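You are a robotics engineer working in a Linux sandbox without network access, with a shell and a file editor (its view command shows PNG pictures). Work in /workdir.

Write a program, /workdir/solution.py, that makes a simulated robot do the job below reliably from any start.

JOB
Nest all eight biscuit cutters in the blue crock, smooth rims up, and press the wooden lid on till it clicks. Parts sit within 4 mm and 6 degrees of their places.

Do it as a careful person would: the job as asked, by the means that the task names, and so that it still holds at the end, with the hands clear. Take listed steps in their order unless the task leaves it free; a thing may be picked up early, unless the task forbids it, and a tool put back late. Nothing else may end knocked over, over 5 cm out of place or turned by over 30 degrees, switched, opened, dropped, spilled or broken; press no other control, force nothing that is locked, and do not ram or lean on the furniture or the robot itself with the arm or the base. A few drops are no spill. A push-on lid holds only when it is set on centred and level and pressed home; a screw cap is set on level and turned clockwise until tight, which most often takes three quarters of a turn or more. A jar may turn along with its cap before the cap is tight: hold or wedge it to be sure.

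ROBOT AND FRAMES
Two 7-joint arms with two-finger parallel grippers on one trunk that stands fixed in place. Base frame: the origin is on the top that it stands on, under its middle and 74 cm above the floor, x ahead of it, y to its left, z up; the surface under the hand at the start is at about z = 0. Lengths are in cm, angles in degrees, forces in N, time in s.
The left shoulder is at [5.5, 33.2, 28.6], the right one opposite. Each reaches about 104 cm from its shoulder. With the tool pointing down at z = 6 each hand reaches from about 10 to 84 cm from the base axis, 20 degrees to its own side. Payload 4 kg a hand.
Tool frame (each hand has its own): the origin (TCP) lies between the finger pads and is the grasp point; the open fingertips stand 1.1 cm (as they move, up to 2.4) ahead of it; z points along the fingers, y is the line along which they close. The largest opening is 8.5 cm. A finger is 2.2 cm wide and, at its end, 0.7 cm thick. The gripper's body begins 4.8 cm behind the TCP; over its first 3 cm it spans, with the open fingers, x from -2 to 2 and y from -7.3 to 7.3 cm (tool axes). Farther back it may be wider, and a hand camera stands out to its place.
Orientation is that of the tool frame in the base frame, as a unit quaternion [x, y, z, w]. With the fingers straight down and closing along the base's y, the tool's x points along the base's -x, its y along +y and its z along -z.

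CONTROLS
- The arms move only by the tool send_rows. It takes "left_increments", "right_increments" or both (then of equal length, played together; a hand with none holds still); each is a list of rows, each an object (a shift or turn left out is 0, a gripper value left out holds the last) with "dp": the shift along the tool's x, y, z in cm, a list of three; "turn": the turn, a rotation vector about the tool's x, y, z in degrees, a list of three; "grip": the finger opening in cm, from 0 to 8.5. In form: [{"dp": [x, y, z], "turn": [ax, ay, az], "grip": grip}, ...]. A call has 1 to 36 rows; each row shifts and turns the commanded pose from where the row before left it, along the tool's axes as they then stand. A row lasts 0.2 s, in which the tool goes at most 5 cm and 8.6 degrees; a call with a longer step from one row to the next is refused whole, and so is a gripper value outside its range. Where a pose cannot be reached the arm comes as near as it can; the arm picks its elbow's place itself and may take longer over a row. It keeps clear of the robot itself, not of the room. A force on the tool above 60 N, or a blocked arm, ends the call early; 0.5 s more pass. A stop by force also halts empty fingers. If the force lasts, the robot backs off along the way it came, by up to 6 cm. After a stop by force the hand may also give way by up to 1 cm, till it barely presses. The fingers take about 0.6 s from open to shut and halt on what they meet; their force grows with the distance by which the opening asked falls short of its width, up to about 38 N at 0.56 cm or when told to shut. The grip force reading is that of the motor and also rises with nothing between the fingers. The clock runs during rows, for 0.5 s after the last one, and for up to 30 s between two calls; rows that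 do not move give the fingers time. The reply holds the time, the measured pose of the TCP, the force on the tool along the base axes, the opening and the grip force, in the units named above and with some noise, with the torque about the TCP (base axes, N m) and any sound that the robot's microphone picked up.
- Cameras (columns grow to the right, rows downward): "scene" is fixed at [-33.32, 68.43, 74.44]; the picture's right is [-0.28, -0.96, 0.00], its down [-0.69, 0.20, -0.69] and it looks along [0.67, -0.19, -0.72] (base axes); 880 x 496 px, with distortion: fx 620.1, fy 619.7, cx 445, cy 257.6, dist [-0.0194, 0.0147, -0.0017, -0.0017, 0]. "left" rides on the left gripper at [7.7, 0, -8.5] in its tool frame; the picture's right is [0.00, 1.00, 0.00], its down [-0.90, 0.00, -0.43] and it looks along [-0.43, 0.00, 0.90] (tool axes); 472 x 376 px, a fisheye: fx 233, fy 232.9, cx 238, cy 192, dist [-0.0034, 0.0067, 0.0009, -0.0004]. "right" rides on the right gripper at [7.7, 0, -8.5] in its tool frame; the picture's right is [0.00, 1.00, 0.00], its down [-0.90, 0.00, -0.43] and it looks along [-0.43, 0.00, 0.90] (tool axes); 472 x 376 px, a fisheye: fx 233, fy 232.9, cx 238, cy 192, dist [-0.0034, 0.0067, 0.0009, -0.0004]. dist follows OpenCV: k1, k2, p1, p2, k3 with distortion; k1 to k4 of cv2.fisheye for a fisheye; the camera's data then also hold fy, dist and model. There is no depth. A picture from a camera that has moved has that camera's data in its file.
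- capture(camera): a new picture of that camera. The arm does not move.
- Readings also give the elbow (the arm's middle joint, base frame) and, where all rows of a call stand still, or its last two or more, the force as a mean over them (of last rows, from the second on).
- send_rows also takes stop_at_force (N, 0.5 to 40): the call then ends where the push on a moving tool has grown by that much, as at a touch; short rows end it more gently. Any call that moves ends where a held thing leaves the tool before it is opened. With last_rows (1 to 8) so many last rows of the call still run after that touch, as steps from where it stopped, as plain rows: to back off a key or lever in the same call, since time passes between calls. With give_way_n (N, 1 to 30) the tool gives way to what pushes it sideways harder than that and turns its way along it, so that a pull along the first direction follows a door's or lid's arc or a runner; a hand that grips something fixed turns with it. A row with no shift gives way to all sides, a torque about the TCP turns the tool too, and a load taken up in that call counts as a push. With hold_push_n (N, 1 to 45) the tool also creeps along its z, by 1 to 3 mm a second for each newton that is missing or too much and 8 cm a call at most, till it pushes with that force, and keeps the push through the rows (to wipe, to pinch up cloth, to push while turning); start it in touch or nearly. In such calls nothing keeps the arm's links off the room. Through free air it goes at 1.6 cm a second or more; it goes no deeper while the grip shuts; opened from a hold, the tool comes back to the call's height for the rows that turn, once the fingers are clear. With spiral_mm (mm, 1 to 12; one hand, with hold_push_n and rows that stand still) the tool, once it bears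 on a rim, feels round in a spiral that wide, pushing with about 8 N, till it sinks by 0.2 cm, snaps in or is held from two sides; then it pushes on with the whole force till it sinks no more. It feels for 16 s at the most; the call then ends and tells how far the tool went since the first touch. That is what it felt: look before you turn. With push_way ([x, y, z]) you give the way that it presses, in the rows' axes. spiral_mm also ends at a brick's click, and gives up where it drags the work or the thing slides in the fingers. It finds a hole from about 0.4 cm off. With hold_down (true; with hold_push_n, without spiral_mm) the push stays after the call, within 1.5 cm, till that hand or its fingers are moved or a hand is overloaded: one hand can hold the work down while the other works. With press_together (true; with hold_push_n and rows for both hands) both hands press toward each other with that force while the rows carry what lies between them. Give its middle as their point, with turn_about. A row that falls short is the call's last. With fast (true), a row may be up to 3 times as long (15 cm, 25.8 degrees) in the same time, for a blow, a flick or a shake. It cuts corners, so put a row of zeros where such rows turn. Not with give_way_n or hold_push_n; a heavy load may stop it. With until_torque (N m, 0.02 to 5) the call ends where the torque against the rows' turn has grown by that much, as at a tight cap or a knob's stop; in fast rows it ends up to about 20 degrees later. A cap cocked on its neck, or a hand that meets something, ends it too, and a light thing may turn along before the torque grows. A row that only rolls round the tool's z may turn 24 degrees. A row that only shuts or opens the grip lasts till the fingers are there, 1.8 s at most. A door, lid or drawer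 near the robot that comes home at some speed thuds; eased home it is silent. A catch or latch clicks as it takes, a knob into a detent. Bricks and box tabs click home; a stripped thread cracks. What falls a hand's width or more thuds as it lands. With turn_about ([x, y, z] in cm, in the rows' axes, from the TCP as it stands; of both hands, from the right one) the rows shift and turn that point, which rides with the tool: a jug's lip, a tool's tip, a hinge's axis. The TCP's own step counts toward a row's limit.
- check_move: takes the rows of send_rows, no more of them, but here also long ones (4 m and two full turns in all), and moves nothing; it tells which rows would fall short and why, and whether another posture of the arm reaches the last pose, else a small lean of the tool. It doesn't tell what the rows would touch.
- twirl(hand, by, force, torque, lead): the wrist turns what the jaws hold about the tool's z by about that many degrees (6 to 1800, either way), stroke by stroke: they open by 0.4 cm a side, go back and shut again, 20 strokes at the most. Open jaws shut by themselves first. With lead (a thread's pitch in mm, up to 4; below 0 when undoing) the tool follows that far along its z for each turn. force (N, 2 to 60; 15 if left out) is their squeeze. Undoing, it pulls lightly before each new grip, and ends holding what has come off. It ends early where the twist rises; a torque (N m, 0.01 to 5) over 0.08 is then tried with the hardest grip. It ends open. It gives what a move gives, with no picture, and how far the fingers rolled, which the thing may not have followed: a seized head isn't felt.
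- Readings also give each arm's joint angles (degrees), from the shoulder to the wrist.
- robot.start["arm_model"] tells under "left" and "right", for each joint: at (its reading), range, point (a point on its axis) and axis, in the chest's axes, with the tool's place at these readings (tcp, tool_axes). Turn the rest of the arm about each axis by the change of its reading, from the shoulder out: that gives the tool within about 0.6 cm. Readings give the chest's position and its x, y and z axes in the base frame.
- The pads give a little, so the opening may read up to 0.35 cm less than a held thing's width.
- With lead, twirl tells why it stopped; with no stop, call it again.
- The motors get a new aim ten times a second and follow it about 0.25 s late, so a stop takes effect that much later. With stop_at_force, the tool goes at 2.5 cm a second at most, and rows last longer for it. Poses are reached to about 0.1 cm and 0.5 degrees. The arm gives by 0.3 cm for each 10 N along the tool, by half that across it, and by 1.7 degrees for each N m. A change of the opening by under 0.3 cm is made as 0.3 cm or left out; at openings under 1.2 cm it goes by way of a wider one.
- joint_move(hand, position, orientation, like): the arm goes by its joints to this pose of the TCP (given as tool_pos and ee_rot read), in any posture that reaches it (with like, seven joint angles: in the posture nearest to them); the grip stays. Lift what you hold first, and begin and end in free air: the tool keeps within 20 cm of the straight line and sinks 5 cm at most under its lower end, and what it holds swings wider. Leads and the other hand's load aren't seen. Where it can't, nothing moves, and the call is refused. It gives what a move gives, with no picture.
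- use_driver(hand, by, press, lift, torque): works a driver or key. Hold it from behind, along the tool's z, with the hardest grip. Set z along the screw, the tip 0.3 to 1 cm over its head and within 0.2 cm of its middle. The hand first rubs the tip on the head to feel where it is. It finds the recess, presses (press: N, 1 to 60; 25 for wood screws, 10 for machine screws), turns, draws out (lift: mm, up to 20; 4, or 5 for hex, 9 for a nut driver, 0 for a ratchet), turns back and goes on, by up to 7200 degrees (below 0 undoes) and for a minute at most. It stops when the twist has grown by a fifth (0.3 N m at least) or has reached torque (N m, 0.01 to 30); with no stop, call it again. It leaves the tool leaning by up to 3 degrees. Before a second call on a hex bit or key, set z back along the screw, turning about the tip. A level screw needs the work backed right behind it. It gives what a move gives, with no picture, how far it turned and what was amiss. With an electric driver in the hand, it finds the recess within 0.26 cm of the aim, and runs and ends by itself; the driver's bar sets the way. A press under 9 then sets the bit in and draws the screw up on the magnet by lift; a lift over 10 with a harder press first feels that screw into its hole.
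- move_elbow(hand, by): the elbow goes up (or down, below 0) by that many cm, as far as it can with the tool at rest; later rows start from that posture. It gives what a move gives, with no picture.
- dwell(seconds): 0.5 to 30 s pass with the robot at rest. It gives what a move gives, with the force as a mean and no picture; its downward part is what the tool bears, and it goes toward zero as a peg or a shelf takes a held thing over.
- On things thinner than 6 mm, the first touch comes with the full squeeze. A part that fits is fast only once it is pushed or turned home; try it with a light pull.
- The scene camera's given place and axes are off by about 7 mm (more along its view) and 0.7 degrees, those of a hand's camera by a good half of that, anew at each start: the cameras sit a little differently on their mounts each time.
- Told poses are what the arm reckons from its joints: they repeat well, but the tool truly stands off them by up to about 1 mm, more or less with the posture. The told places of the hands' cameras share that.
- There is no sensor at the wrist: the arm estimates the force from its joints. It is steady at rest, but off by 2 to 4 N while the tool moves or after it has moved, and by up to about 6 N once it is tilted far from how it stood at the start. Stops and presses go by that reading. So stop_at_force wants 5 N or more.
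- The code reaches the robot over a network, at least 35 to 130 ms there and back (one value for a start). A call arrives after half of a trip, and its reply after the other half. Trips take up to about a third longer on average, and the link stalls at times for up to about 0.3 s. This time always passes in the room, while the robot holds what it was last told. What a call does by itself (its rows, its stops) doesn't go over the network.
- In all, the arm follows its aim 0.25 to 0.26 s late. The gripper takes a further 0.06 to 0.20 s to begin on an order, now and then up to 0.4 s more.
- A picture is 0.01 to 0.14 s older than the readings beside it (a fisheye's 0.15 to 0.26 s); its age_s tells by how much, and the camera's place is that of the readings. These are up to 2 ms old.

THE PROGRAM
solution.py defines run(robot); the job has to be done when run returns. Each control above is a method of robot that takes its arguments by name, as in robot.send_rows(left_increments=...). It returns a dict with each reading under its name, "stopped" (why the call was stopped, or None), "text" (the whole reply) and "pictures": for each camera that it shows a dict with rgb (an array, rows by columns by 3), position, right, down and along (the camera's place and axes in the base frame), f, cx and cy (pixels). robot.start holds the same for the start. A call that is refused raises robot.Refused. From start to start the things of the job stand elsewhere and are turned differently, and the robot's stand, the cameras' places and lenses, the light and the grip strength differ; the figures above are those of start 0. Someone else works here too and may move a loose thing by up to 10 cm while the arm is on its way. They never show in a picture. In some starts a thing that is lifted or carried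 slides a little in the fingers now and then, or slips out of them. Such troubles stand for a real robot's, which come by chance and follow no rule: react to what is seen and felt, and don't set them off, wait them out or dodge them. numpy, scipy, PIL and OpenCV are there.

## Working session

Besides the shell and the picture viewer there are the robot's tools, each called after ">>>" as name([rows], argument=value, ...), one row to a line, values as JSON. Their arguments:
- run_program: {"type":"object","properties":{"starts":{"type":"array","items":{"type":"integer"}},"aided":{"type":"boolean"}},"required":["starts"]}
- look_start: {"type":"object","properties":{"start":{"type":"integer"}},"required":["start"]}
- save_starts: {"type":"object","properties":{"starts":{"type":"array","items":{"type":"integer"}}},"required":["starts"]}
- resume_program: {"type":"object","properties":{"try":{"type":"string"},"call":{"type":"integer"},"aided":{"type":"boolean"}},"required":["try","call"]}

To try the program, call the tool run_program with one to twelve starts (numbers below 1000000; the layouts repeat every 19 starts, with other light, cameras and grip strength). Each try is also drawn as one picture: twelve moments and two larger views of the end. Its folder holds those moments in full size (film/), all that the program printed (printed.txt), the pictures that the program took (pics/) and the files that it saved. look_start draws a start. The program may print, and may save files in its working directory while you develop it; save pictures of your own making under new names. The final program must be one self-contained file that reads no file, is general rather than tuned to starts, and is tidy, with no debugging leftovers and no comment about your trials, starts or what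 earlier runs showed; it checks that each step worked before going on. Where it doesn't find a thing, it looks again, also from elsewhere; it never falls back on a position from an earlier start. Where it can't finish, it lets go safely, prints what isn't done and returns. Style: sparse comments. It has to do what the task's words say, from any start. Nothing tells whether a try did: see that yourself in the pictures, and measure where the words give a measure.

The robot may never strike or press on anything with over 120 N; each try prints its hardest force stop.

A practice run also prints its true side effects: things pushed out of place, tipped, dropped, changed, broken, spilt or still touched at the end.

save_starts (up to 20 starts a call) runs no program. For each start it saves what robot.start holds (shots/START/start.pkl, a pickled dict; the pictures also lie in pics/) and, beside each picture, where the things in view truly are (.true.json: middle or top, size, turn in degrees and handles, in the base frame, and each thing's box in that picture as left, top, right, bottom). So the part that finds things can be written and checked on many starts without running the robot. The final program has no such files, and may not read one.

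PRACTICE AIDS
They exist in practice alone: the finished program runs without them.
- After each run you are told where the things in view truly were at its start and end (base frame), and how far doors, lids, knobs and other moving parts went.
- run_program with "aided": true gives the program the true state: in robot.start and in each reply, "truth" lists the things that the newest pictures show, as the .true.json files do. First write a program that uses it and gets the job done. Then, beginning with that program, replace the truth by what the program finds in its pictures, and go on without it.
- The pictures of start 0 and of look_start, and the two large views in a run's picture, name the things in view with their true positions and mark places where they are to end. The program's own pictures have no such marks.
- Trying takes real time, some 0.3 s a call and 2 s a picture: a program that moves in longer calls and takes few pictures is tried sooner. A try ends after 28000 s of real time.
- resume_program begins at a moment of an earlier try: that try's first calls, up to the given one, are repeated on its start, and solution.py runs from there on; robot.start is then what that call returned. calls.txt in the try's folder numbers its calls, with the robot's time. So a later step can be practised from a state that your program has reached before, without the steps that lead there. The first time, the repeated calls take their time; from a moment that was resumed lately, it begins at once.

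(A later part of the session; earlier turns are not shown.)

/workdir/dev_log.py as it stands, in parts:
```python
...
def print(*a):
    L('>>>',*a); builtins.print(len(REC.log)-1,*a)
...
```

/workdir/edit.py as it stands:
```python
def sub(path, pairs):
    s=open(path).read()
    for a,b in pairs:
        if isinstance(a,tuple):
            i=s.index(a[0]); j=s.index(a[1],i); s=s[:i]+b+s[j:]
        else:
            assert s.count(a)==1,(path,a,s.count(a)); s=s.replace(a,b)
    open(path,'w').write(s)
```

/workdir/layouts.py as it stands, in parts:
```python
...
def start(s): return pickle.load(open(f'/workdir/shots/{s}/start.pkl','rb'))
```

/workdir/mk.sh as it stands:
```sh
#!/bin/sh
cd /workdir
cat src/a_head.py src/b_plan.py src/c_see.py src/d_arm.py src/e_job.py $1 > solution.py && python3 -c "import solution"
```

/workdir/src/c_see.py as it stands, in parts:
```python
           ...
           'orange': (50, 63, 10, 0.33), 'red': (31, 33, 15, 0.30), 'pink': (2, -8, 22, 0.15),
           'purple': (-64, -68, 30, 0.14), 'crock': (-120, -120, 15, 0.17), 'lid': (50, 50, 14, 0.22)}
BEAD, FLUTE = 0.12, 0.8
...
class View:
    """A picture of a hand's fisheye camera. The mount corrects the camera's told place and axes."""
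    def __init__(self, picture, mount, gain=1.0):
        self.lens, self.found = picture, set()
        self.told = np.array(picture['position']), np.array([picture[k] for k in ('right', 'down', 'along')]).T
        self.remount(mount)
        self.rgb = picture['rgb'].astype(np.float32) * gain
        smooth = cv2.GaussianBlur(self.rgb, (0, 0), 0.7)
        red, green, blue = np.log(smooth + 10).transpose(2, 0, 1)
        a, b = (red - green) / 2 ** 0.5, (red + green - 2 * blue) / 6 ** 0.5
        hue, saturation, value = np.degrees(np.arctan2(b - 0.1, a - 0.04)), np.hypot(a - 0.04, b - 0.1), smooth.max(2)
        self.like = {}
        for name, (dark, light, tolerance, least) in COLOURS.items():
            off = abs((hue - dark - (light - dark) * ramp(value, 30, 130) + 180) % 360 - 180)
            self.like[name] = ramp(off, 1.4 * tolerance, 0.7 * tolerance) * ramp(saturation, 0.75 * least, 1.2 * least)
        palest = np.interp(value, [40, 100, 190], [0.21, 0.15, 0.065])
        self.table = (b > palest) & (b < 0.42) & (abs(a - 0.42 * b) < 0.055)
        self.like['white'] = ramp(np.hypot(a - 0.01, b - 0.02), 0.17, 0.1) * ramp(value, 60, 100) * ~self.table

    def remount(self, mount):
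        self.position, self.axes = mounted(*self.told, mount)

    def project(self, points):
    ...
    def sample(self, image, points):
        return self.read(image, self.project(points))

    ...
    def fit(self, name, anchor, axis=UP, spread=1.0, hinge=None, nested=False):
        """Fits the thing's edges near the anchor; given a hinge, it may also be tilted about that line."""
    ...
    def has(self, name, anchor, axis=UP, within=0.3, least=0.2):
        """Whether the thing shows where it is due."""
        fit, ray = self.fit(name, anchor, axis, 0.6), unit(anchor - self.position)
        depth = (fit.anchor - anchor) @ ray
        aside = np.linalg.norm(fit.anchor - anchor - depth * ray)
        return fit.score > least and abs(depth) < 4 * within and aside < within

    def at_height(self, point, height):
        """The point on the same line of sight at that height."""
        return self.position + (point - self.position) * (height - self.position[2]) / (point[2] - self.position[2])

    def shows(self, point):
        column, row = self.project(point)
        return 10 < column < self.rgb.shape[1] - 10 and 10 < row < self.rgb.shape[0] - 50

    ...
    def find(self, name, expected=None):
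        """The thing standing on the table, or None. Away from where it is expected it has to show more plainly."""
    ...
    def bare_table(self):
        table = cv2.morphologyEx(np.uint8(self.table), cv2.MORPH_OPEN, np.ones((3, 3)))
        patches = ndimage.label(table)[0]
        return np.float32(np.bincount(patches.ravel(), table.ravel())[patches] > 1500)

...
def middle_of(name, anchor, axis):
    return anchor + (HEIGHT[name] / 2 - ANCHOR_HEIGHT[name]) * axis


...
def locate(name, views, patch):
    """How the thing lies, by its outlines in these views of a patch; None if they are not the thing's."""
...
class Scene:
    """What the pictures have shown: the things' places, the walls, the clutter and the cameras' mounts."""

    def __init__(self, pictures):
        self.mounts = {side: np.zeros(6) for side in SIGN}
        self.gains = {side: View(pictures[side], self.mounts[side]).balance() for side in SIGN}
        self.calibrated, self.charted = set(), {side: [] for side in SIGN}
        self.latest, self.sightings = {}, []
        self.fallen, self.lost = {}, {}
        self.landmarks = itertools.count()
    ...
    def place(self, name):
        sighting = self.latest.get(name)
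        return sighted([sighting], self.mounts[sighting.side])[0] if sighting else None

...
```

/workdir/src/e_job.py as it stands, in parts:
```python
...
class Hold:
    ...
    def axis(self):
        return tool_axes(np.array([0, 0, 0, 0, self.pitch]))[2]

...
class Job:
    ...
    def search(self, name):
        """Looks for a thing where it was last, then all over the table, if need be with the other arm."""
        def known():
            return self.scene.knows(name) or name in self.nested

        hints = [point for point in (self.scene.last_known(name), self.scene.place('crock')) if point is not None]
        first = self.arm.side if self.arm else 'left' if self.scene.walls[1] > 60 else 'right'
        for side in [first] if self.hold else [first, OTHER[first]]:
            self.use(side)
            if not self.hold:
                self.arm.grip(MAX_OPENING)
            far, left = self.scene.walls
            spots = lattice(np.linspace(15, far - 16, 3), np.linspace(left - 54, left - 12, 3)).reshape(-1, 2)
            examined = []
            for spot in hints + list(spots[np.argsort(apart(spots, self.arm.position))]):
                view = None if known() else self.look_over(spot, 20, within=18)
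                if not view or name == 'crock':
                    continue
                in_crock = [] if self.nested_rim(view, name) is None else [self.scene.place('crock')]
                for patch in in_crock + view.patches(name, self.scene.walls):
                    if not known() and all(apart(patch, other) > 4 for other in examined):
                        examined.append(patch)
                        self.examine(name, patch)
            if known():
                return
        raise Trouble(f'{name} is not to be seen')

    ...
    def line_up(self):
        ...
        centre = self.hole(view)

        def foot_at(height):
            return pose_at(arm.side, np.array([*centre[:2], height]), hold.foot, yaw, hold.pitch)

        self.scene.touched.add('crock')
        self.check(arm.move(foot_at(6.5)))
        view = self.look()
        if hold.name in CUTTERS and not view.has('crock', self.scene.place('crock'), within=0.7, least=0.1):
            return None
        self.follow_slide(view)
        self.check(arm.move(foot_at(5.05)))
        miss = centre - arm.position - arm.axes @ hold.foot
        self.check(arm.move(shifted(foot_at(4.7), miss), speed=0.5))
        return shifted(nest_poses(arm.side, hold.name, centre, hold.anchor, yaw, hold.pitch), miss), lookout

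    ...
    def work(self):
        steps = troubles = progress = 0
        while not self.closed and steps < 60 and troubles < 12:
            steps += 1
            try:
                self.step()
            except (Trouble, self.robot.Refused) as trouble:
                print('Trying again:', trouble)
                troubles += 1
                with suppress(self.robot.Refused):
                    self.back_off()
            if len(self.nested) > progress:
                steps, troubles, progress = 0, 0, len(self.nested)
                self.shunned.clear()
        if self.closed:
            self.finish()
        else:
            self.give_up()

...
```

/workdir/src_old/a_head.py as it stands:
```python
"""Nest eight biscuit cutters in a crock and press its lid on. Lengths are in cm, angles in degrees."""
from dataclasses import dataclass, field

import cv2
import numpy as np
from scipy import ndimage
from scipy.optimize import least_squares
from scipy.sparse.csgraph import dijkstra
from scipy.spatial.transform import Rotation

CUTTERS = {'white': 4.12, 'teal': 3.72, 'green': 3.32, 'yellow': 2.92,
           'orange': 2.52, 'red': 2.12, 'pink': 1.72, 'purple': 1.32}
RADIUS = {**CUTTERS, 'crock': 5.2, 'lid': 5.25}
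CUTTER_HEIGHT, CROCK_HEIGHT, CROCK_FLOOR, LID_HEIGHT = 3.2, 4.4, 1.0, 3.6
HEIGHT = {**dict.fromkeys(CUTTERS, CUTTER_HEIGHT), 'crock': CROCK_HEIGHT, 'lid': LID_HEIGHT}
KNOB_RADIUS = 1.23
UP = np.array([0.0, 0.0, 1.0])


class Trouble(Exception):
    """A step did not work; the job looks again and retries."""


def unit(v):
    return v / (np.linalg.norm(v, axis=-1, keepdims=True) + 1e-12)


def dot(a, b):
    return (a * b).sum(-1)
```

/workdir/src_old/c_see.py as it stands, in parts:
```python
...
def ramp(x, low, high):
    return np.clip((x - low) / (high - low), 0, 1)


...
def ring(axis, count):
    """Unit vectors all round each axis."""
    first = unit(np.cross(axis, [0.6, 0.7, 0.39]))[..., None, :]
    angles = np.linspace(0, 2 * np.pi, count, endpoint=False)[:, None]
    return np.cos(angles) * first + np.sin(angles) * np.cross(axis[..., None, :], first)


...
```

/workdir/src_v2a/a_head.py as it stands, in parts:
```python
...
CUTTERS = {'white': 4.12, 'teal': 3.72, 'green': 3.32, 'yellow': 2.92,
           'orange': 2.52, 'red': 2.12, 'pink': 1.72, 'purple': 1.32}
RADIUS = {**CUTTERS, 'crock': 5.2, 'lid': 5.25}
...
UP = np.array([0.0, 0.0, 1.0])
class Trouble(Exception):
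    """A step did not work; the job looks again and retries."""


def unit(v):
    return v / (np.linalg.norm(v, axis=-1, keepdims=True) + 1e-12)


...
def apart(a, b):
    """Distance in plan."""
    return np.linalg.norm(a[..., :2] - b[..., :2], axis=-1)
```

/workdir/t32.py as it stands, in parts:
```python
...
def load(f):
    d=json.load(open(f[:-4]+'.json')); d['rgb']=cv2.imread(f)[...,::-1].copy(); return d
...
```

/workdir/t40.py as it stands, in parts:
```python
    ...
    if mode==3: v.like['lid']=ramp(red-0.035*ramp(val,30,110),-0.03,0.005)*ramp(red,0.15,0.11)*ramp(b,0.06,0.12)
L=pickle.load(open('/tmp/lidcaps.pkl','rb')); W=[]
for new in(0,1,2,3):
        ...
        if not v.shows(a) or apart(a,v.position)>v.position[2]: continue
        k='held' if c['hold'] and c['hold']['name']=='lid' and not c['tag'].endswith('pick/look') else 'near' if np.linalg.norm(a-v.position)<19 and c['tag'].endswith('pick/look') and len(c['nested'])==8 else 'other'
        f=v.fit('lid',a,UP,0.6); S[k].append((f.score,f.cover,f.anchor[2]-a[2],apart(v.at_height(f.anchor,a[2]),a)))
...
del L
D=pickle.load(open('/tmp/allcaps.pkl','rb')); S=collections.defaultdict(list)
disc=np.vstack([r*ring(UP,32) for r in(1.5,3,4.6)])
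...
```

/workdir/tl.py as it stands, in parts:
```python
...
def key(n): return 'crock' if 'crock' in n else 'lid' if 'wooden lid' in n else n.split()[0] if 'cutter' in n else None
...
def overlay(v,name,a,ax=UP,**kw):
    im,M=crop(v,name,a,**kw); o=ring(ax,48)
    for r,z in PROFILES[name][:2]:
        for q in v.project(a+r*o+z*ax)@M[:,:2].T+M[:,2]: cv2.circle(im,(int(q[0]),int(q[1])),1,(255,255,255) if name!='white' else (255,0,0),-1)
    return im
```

View /workdir/v/x.png

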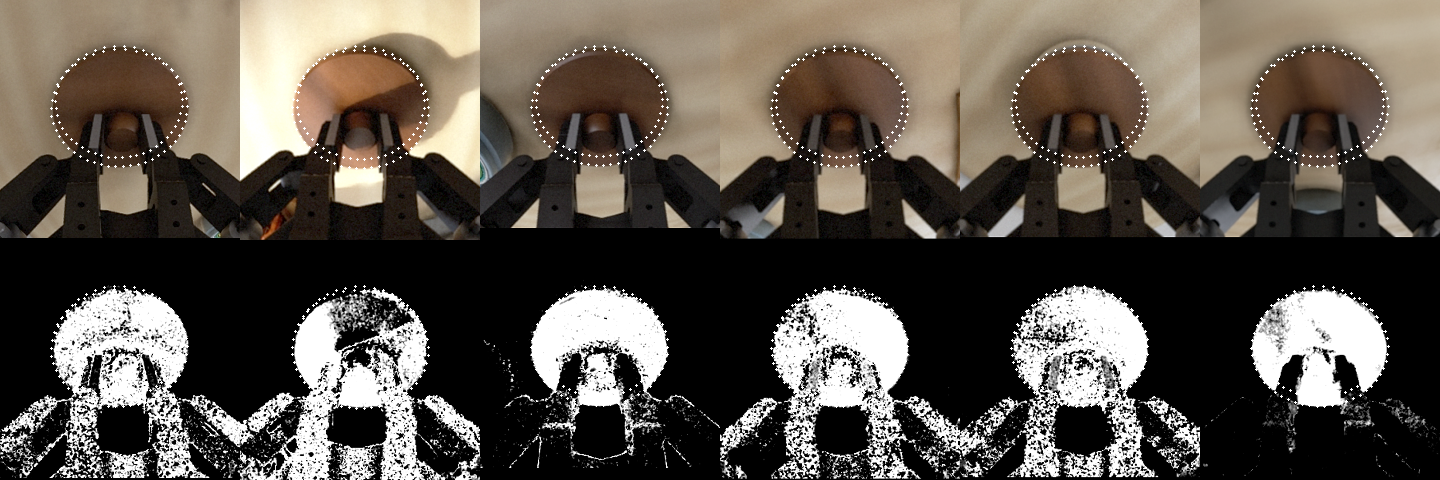

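```bash
cd /workdir; rm -rf src_v2; cp -r src src_v2; cat > t41.py <<'E'
from tl import *
import collections
L=pickle.load(open('/tmp/lidcaps.pkl','rb')); W=[]
S=collections.defaultdict(list)
for c in L:
    v=View(c['pic'],c['mount'],c['gain']); a=c['T']['lid']
    if not v.shows(a) or apart(a,v.position)>v.position[2]: continue
    k='held' if c['hold'] and c['hold']['name']=='lid' and not c['tag'].endswith('pick/look') else 'near' if np.linalg.norm(a-v.position)<19 and c['tag'].endswith('pick/look') and len(c['nested'])==8 else 'other'
    f=v.fit('lid',a,UP,0.6); S[k].append((f.score,f.cover,f.anchor[2]-a[2],apart(v.at_height(f.anchor,a[2]),a)))
    if k!='other': W.append((f.score,np.vstack([overlay(v,'lid',a,size=240),overlay(v,'lid',a,size=240,like=True)])[...,::-1]))
for k in sorted(S):
    x=np.array(S[k]); print(k,len(x),'score',np.percentile(x[:,0],[0,3,50]),'cover',np.percentile(x[:,1],[0,3]),'dz',np.percentile(x[:,2],[0,5,50,95,100]),'xy',np.percentile(x[:,3],[50,95,100]))
cv2.imwrite('v/x.png',np.hstack([w[1] for w in sorted(W,key=lambda w:w[0])[:6]]))
del L
D=pickle.load(open('/tmp/allcaps.pkl','rb')); R=[]
for c in D[::2]:
    v=View(c['pic'],c['mount'],c['gain']); tilts={key(t['name']):t['tilt'] for t in c['truth']}; a=c['T'].get('lid')
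    standing=a is not None and abs(a[2]-1.2)<0.1 and tilts['lid']==0
    if a is not None and not standing: continue
    f=v.find('lid'); easy=standing and v.shows(a) and apart(a,v.position)<1.0*(v.position[2]-3)
    R.append((c['run'],c['i'],easy,None if f is None else 99 if a is None else apart(f.anchor,a),f and f.score))
e=[x for x in R if x[2]]; ok=[x for x in e if x[3] is not None]
print('pictures',len(R),'easy',len(e),'found',len(ok),'any',sum(x[3] is not None for x in R),'err',np.percentile([x[3] for x in ok],[50,95,100]),'false',[(x[0],x[1],round(x[3],1)) for x in R if x[3] is not None and x[3]>1])
for run in sorted({c['run'] for c in D}):
    C=[c for c in D if c['run']==run and 'examine/look_round' in c['tag'] and len(c['nested'])==8]
    for k in range(0,len(C)-2,3):
        t=[x for x in C[k]['truth'] if key(x['name'])=='lid']
        if not t: continue
        f=locate('lid',[View(c['pic'],c['mount'],c['gain']) for c in C[k:k+3]],np.array([*t[0]['centre'][:2],2.0]))
        print(run,C[k]['i'],f and (middle_of('lid',f.anchor,f.axis),round(np.degrees(np.arccos(f.axis[2]))),round(f.cover,2)),'true',t[0]['centre'],t[0]['tilt'])
E
echo OLD; python3 t41.py | tail -n +4
python3 - <<'E'
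from edit import sub
sub('src/c_see.py',[
(""" 'crock': (-120, -120, 15, 0.17), 'lid': (50, 50, 14, 0.22)}""",""" 'crock': (-120, -120, 15, 0.17)}"""),
("""ramp(value, 60, 100) * ~self.table
""","""ramp(value, 60, 100) * ~self.table
        lit = ramp(value, 30, 100)
        redness = np.interp(a - 0.55 * b - 0.03 * lit, [-0.025, 0.005, 0.11, 0.15], [0, 1, 1, 0])
        self.like['lid'] = np.float32(redness) * ramp(b + 0.17 * lit, 0.24, 0.3)
"""),
("""    def at_height(self, point, height):""",'''    def vacated(self, name, anchor):
        """Whether bare table shows where the thing stood, and its edges do not."""
        disc = anchor + np.vstack([share * RADIUS[name] * ring(UP, 32) for share in (0.3, 0.6, 0.9)])
        return self.sample(self.bare_table(), disc).mean() > 0.05 and not self.has(name, anchor, within=0.7, least=0.1)

    def at_height(self, point, height):'''),
])
sub('src/e_job.py',[
("""        if hold.name in CUTTERS and not view.has('crock', self.scene.place('crock'), within=0.7, least=0.1):
""","""        if view.vacated('crock', self.scene.place('crock')):
"""),
])
E
echo NEW; python3 t41.py
```

```text
OLD
pictures 1207 easy 209 found 148 any 296 err [0.06 0.14 0.19] false []
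016_start3 355 (array([34.96, 19.6 ,  4.34]), 33, np.float64(0.59)) true [34.9, 19.8, 4.5] 35
016_start3 382 (array([36.1 , 27.12,  1.8 ]), 0, np.float64(0.97)) true [36.0, 27.2, 1.8] 0
016_start5 405 (array([47.26, -1.27,  1.8 ]), 0, np.float64(0.89)) true [47.2, -1.2, 1.8] 0
016_start8 415 (array([49.82, 17.61,  1.8 ]), 0, np.float64(0.89)) true [49.8, 17.5, 1.8] 0
017_start13 539 (array([50.31, 17.66,  1.8 ]), 0, np.float64(0.79)) true [50.4, 17.7, 1.8] 0
017_start13 573 (array([45.76, 25.61,  1.8 ]), 0, np.float64(0.93)) true [45.7, 25.6, 1.8] 0
017_start2 360 (array([44.49, 25.06,  5.79]), 10, np.float64(0.89)) true [44.5, 25.0, 5.9] 8
017_start2 386 (array([33.12, 30.09,  1.8 ]), 0, np.float64(0.97)) true [33.1, 30.0, 1.8] 0
NEW
held 77 score [0.38 0.43 0.53] cover [0.66 0.7 ] dz [-0.22 -0.16 -0.06  0.01  0.05] xy [0.08 0.14 0.23]
near 111 score [0.34 0.37 0.48] cover [0.5  0.65] dz [-0.37 -0.16 -0.06 -0.01  0.  ] xy [0.08 0.14 0.17]
other 19 score [0.17 0.22 0.47] cover [0.3  0.37] dz [-0.34 -0.21 -0.1  -0.03  0.02] xy [0.1  0.16 0.18]
pictures 1207 easy 209 found 172 any 314 err [0.06 0.15 0.18] false []
016_start3 355 (array([34.97, 19.42,  4.43]), 32, np.float64(0.76)) true [34.9, 19.8, 4.5] 35
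016_start3 382 (array([36.06, 27.07,  1.8 ]), 0, np.float64(0.99)) true [36.0, 27.2, 1.8] 0
016_start5 405 (array([47.16, -1.32,  1.8 ]), 0, np.float64(0.91)) true [47.2, -1.2, 1.8] 0
016_start8 415 (array([49.86, 17.52,  1.8 ]), 0, np.float64(0.94)) true [49.8, 17.5, 1.8] 0
017_start13 539 (array([50.32, 17.7 ,  1.8 ]), 0, np.float64(0.83)) true [50.4, 17.7, 1.8] 0
017_start13 573 (array([45.7 , 25.61,  1.8 ]), 0, np.float64(0.91)) true [45.7, 25.6, 1.8] 0
017_start2 360 (array([44.46, 25.08,  5.69]), 9, np.float64(0.86)) true [44.5, 25.0, 5.9] 8
017_start2 386 (array([33.05, 30.02,  1.8 ]), 0, np.float64(0.93)) true [33.1, 30.0, 1.8] 0
```

View /workdir/v/x.png

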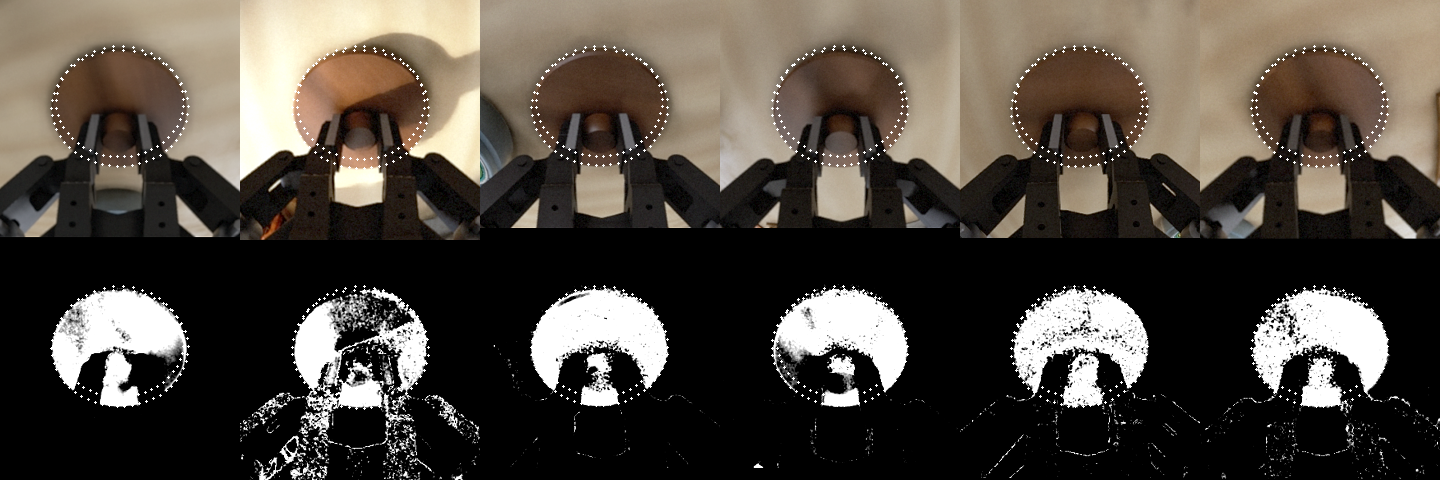

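```bash
cd /workdir; python3 - <<'E'
from edit import sub
sub('src/e_job.py',[
("""        if view.vacated('crock', self.scene.place('crock')):
""","""        if hold.name in CUTTERS and view.vacated('crock', self.scene.place('crock')):
"""),
("""        raise Trouble(f'{name} is not to be seen')""","""        raise Missing(f'{name} is not to be seen')"""),
("""                troubles += 1
""","""                troubles += 4 if isinstance(trouble, Missing) else 1
"""),
])
sub('src/a_head.py',[
('''    """A step did not work; the job looks again and retries."""
''','''    """A step did not work; the job looks again and retries."""


class Missing(Trouble):
    """A search of the whole table did not find a thing."""
'''),
])
E
cat > dev_giveup.py <<'E'

_run=run
def run(robot):
    if robot.start['left_tool_pos'][1]>55:
        _init=View.__init__
        def init(self,*a,**k):
            _init(self,*a,**k); self.like['teal']=0*self.like['teal']
        View.__init__=init
    else:
        def sd(self,goal,lookout): raise Trouble('forced failure')
        Job.nest=sd
    _run(robot)
E
python3 - <<'E'
import pickle
for s in range(19): print(s,pickle.load(open(f'/workdir/shots/{s}/start.pkl','rb'))['left_tool_pos'][1],end='; ')
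E
cat dev_log.py dev_giveup.py > /tmp/x.py; ./mk.sh /tmp/x.py
```

```text
0 66.13; 1 43.04; 2 47.82; 3 34.43; 4 36.31; 5 34.76; 6 37.11; 7 33.6; 8 45.39; 9 38.2; 10 31.16; 11 29.19; 12 28.73; 13 56.05; 14 37.44; 15 54.84; 16 38.0; 17 31.55; 18 56.42; 
```

>>> run_program(starts=[13,7], aided=true)

```text
start 13: the program ran to its end; ended at 428 s after 239 calls; force stops 0; side effects: none; picture: runs/020_start13/film.png
truly, at the start (base frame, cm): stoneware crock middle [33.7, 41.5, 2.2], turned -93.0 degrees; white biscuit cutter middle [52.5, 39.1, 1.6], turned 38.0 degrees; teal biscuit cutter middle [42.8, 56.1, 1.6], turned 107.0 degrees; green biscuit cutter middle [35.4, 14.4, 1.6], turned -56.0 degrees; yellow biscuit cutter middle [24.9, 52.7, 1.6], turned 102.0 degrees; orange biscuit cutter middle [30.6, 30.4, 1.6], turned -178.0 degrees; red biscuit cutter middle [18.6, 39.7, 1.6], turned 109.0 degrees; pink biscuit cutter middle [11.7, 47.2, 1.6], turned 63.0 degrees; purple biscuit cutter middle [25.2, 13.4, 1.6], turned 6.0 degrees; wooden lid middle [50.0, 17.3, 1.8], turned 0.0 degrees; gingerbread door gable middle [42.4, 1.2, 5.2], turned -90.0 degrees; gingerbread side wall middle [38.6, 1.2, 3.6], turned -90.0 degrees; gingerbread side wall middle [34.8, 1.2, 3.6], turned -90.0 degrees; gingerbread back gable middle [46.2, 1.2, 5.2], turned -90.0 degrees; wall biscuit holder middle [40.5, 1.2, 0.9], turned -90.0 degrees; gingerbread roof panel middle [27.0, 1.2, 1.1], turned 0.0 degrees
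truly, at the end (base frame, cm): stoneware crock middle [33.7, 41.5, 2.2], turned -93.0 degrees; white biscuit cutter middle [33.6, 41.4, 2.6], turned 38.0 degrees; teal biscuit cutter middle [42.8, 56.1, 1.6], turned 107.0 degrees; green biscuit cutter middle [35.4, 14.4, 1.6], turned -56.0 degrees; yellow biscuit cutter middle [24.9, 52.7, 1.6], turned 102.0 degrees; orange biscuit cutter middle [30.6, 30.4, 1.6], turned -178.0 degrees; red biscuit cutter middle [18.6, 39.7, 1.6], turned 109.0 degrees; pink biscuit cutter middle [11.7, 47.2, 1.6], turned 63.0 degrees; purple biscuit cutter middle [25.2, 13.4, 1.6], turned 6.0 degrees; wooden lid middle [50.0, 17.3, 1.8], turned 0.0 degrees; gingerbread roof panel middle [27.0, 1.2, 1.1], turned 0.0 degrees; gingerbread side wall middle [34.8, 1.2, 3.6], turned -90.0 degrees; gingerbread side wall middle [38.6, 1.2, 3.6], turned -90.0 degrees; orange lollipop middle [34.8, -40.2, 3.4], turned -90.0 degrees; gingerbread door gable middle [42.4, 1.2, 5.2], turned -90.0 degrees; striped candy stick middle [24.0, -21.0, 1.2], turned 0.0 degrees
115 Trying again: teal is not to be seen
177 Trying again: teal is not to be seen
239 Trying again: teal is not to be seen
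239 Not done: the lid is not on, and these cutters are not nested: teal, green, yellow, orange, red, pink, purple.

start 7: the program ran to its end; ended at 584 s after 403 calls; force stops 0; side effects: none; picture: runs/020_start7/film.png
truly, at the start (base frame, cm): stoneware crock middle [30.2, 16.6, 2.2], turned 176.0 degrees; white biscuit cutter middle [17.6, 27.1, 1.6], turned -116.0 degrees; teal biscuit cutter middle [43.6, 14.8, 1.6], turned -48.0 degrees; green biscuit cutter middle [55.2, 14.7, 1.6], turned -114.0 degrees; yellow biscuit cutter middle [43.5, 37.9, 1.6], turned 169.0 degrees; orange biscuit cutter middle [31.9, 6.4, 1.6], turned -91.0 degrees; red biscuit cutter middle [51.7, 24.7, 1.6], turned -104.0 degrees; pink biscuit cutter middle [14.0, 10.3, 1.6], turned -121.0 degrees; purple biscuit cutter middle [21.9, 1.8, 1.6], turned 37.0 degrees; wooden lid middle [53.2, 0.6, 1.8], turned -155.0 degrees; gingerbread door gable middle [42.4, -18.8, 5.2], turned -90.0 degrees; gingerbread side wall middle [38.6, -18.8, 3.6], turned -90.0 degrees; gingerbread side wall middle [34.8, -18.8, 3.6], turned -90.0 degrees; gingerbread back gable middle [46.2, -18.8, 5.2], turned -90.0 degrees; wall biscuit holder middle [40.5, -18.8, 0.9], turned -90.0 degrees; gingerbread roof panel middle [27.0, -18.8, 1.1], turned 0.0 degrees
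truly, at the end (base frame, cm): stoneware crock middle [30.2, 16.6, 2.2], turned 176.0 degrees; white biscuit cutter middle [21.0, 24.0, 1.6], turned 94.0 degrees; teal biscuit cutter middle [43.6, 14.8, 1.6], turned -48.0 degrees; green biscuit cutter middle [55.2, 14.7, 1.6], turned -114.0 degrees; yellow biscuit cutter middle [43.5, 37.9, 1.6], turned 169.0 degrees; orange biscuit cutter middle [31.9, 6.4, 1.6], turned -91.0 degrees; red biscuit cutter middle [51.7, 24.7, 1.6], turned -104.0 degrees; pink biscuit cutter middle [14.0, 10.3, 1.6], turned -121.0 degrees; purple biscuit cutter middle [21.9, 1.8, 1.6], turned 37.0 degrees; wooden lid middle [53.2, 0.6, 1.8], turned -155.0 degrees; gingerbread roof panel middle [27.0, -18.8, 1.1], turned 0.0 degrees
38 Trying again: forced failure
62 Trying again: the fingers missed white
91 Trying again: forced failure
125 Trying again: forced failure
159 Trying again: forced failure
192 Trying again: forced failure
226 Trying again: forced failure
260 Trying again: forced failure
294 Trying again: forced failure
328 Trying again: forced failure
362 Trying again: forced failure
396 Trying again: forced failure
403 Not done: the lid is not on, and these cutters are not nested: white, teal, green, yellow, orange, red, pink, purple.
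```

```bash
cd /workdir; ./mk.sh; awk 'length>120' solution.py | wc -l; grep -n -i -E 'truth|open\(|pickle|REC\b|debug' solution.py; tail -4 solution.py; cp solution.py final_021.py
```

```text
0


def run(robot):
    Job(robot).work()
```

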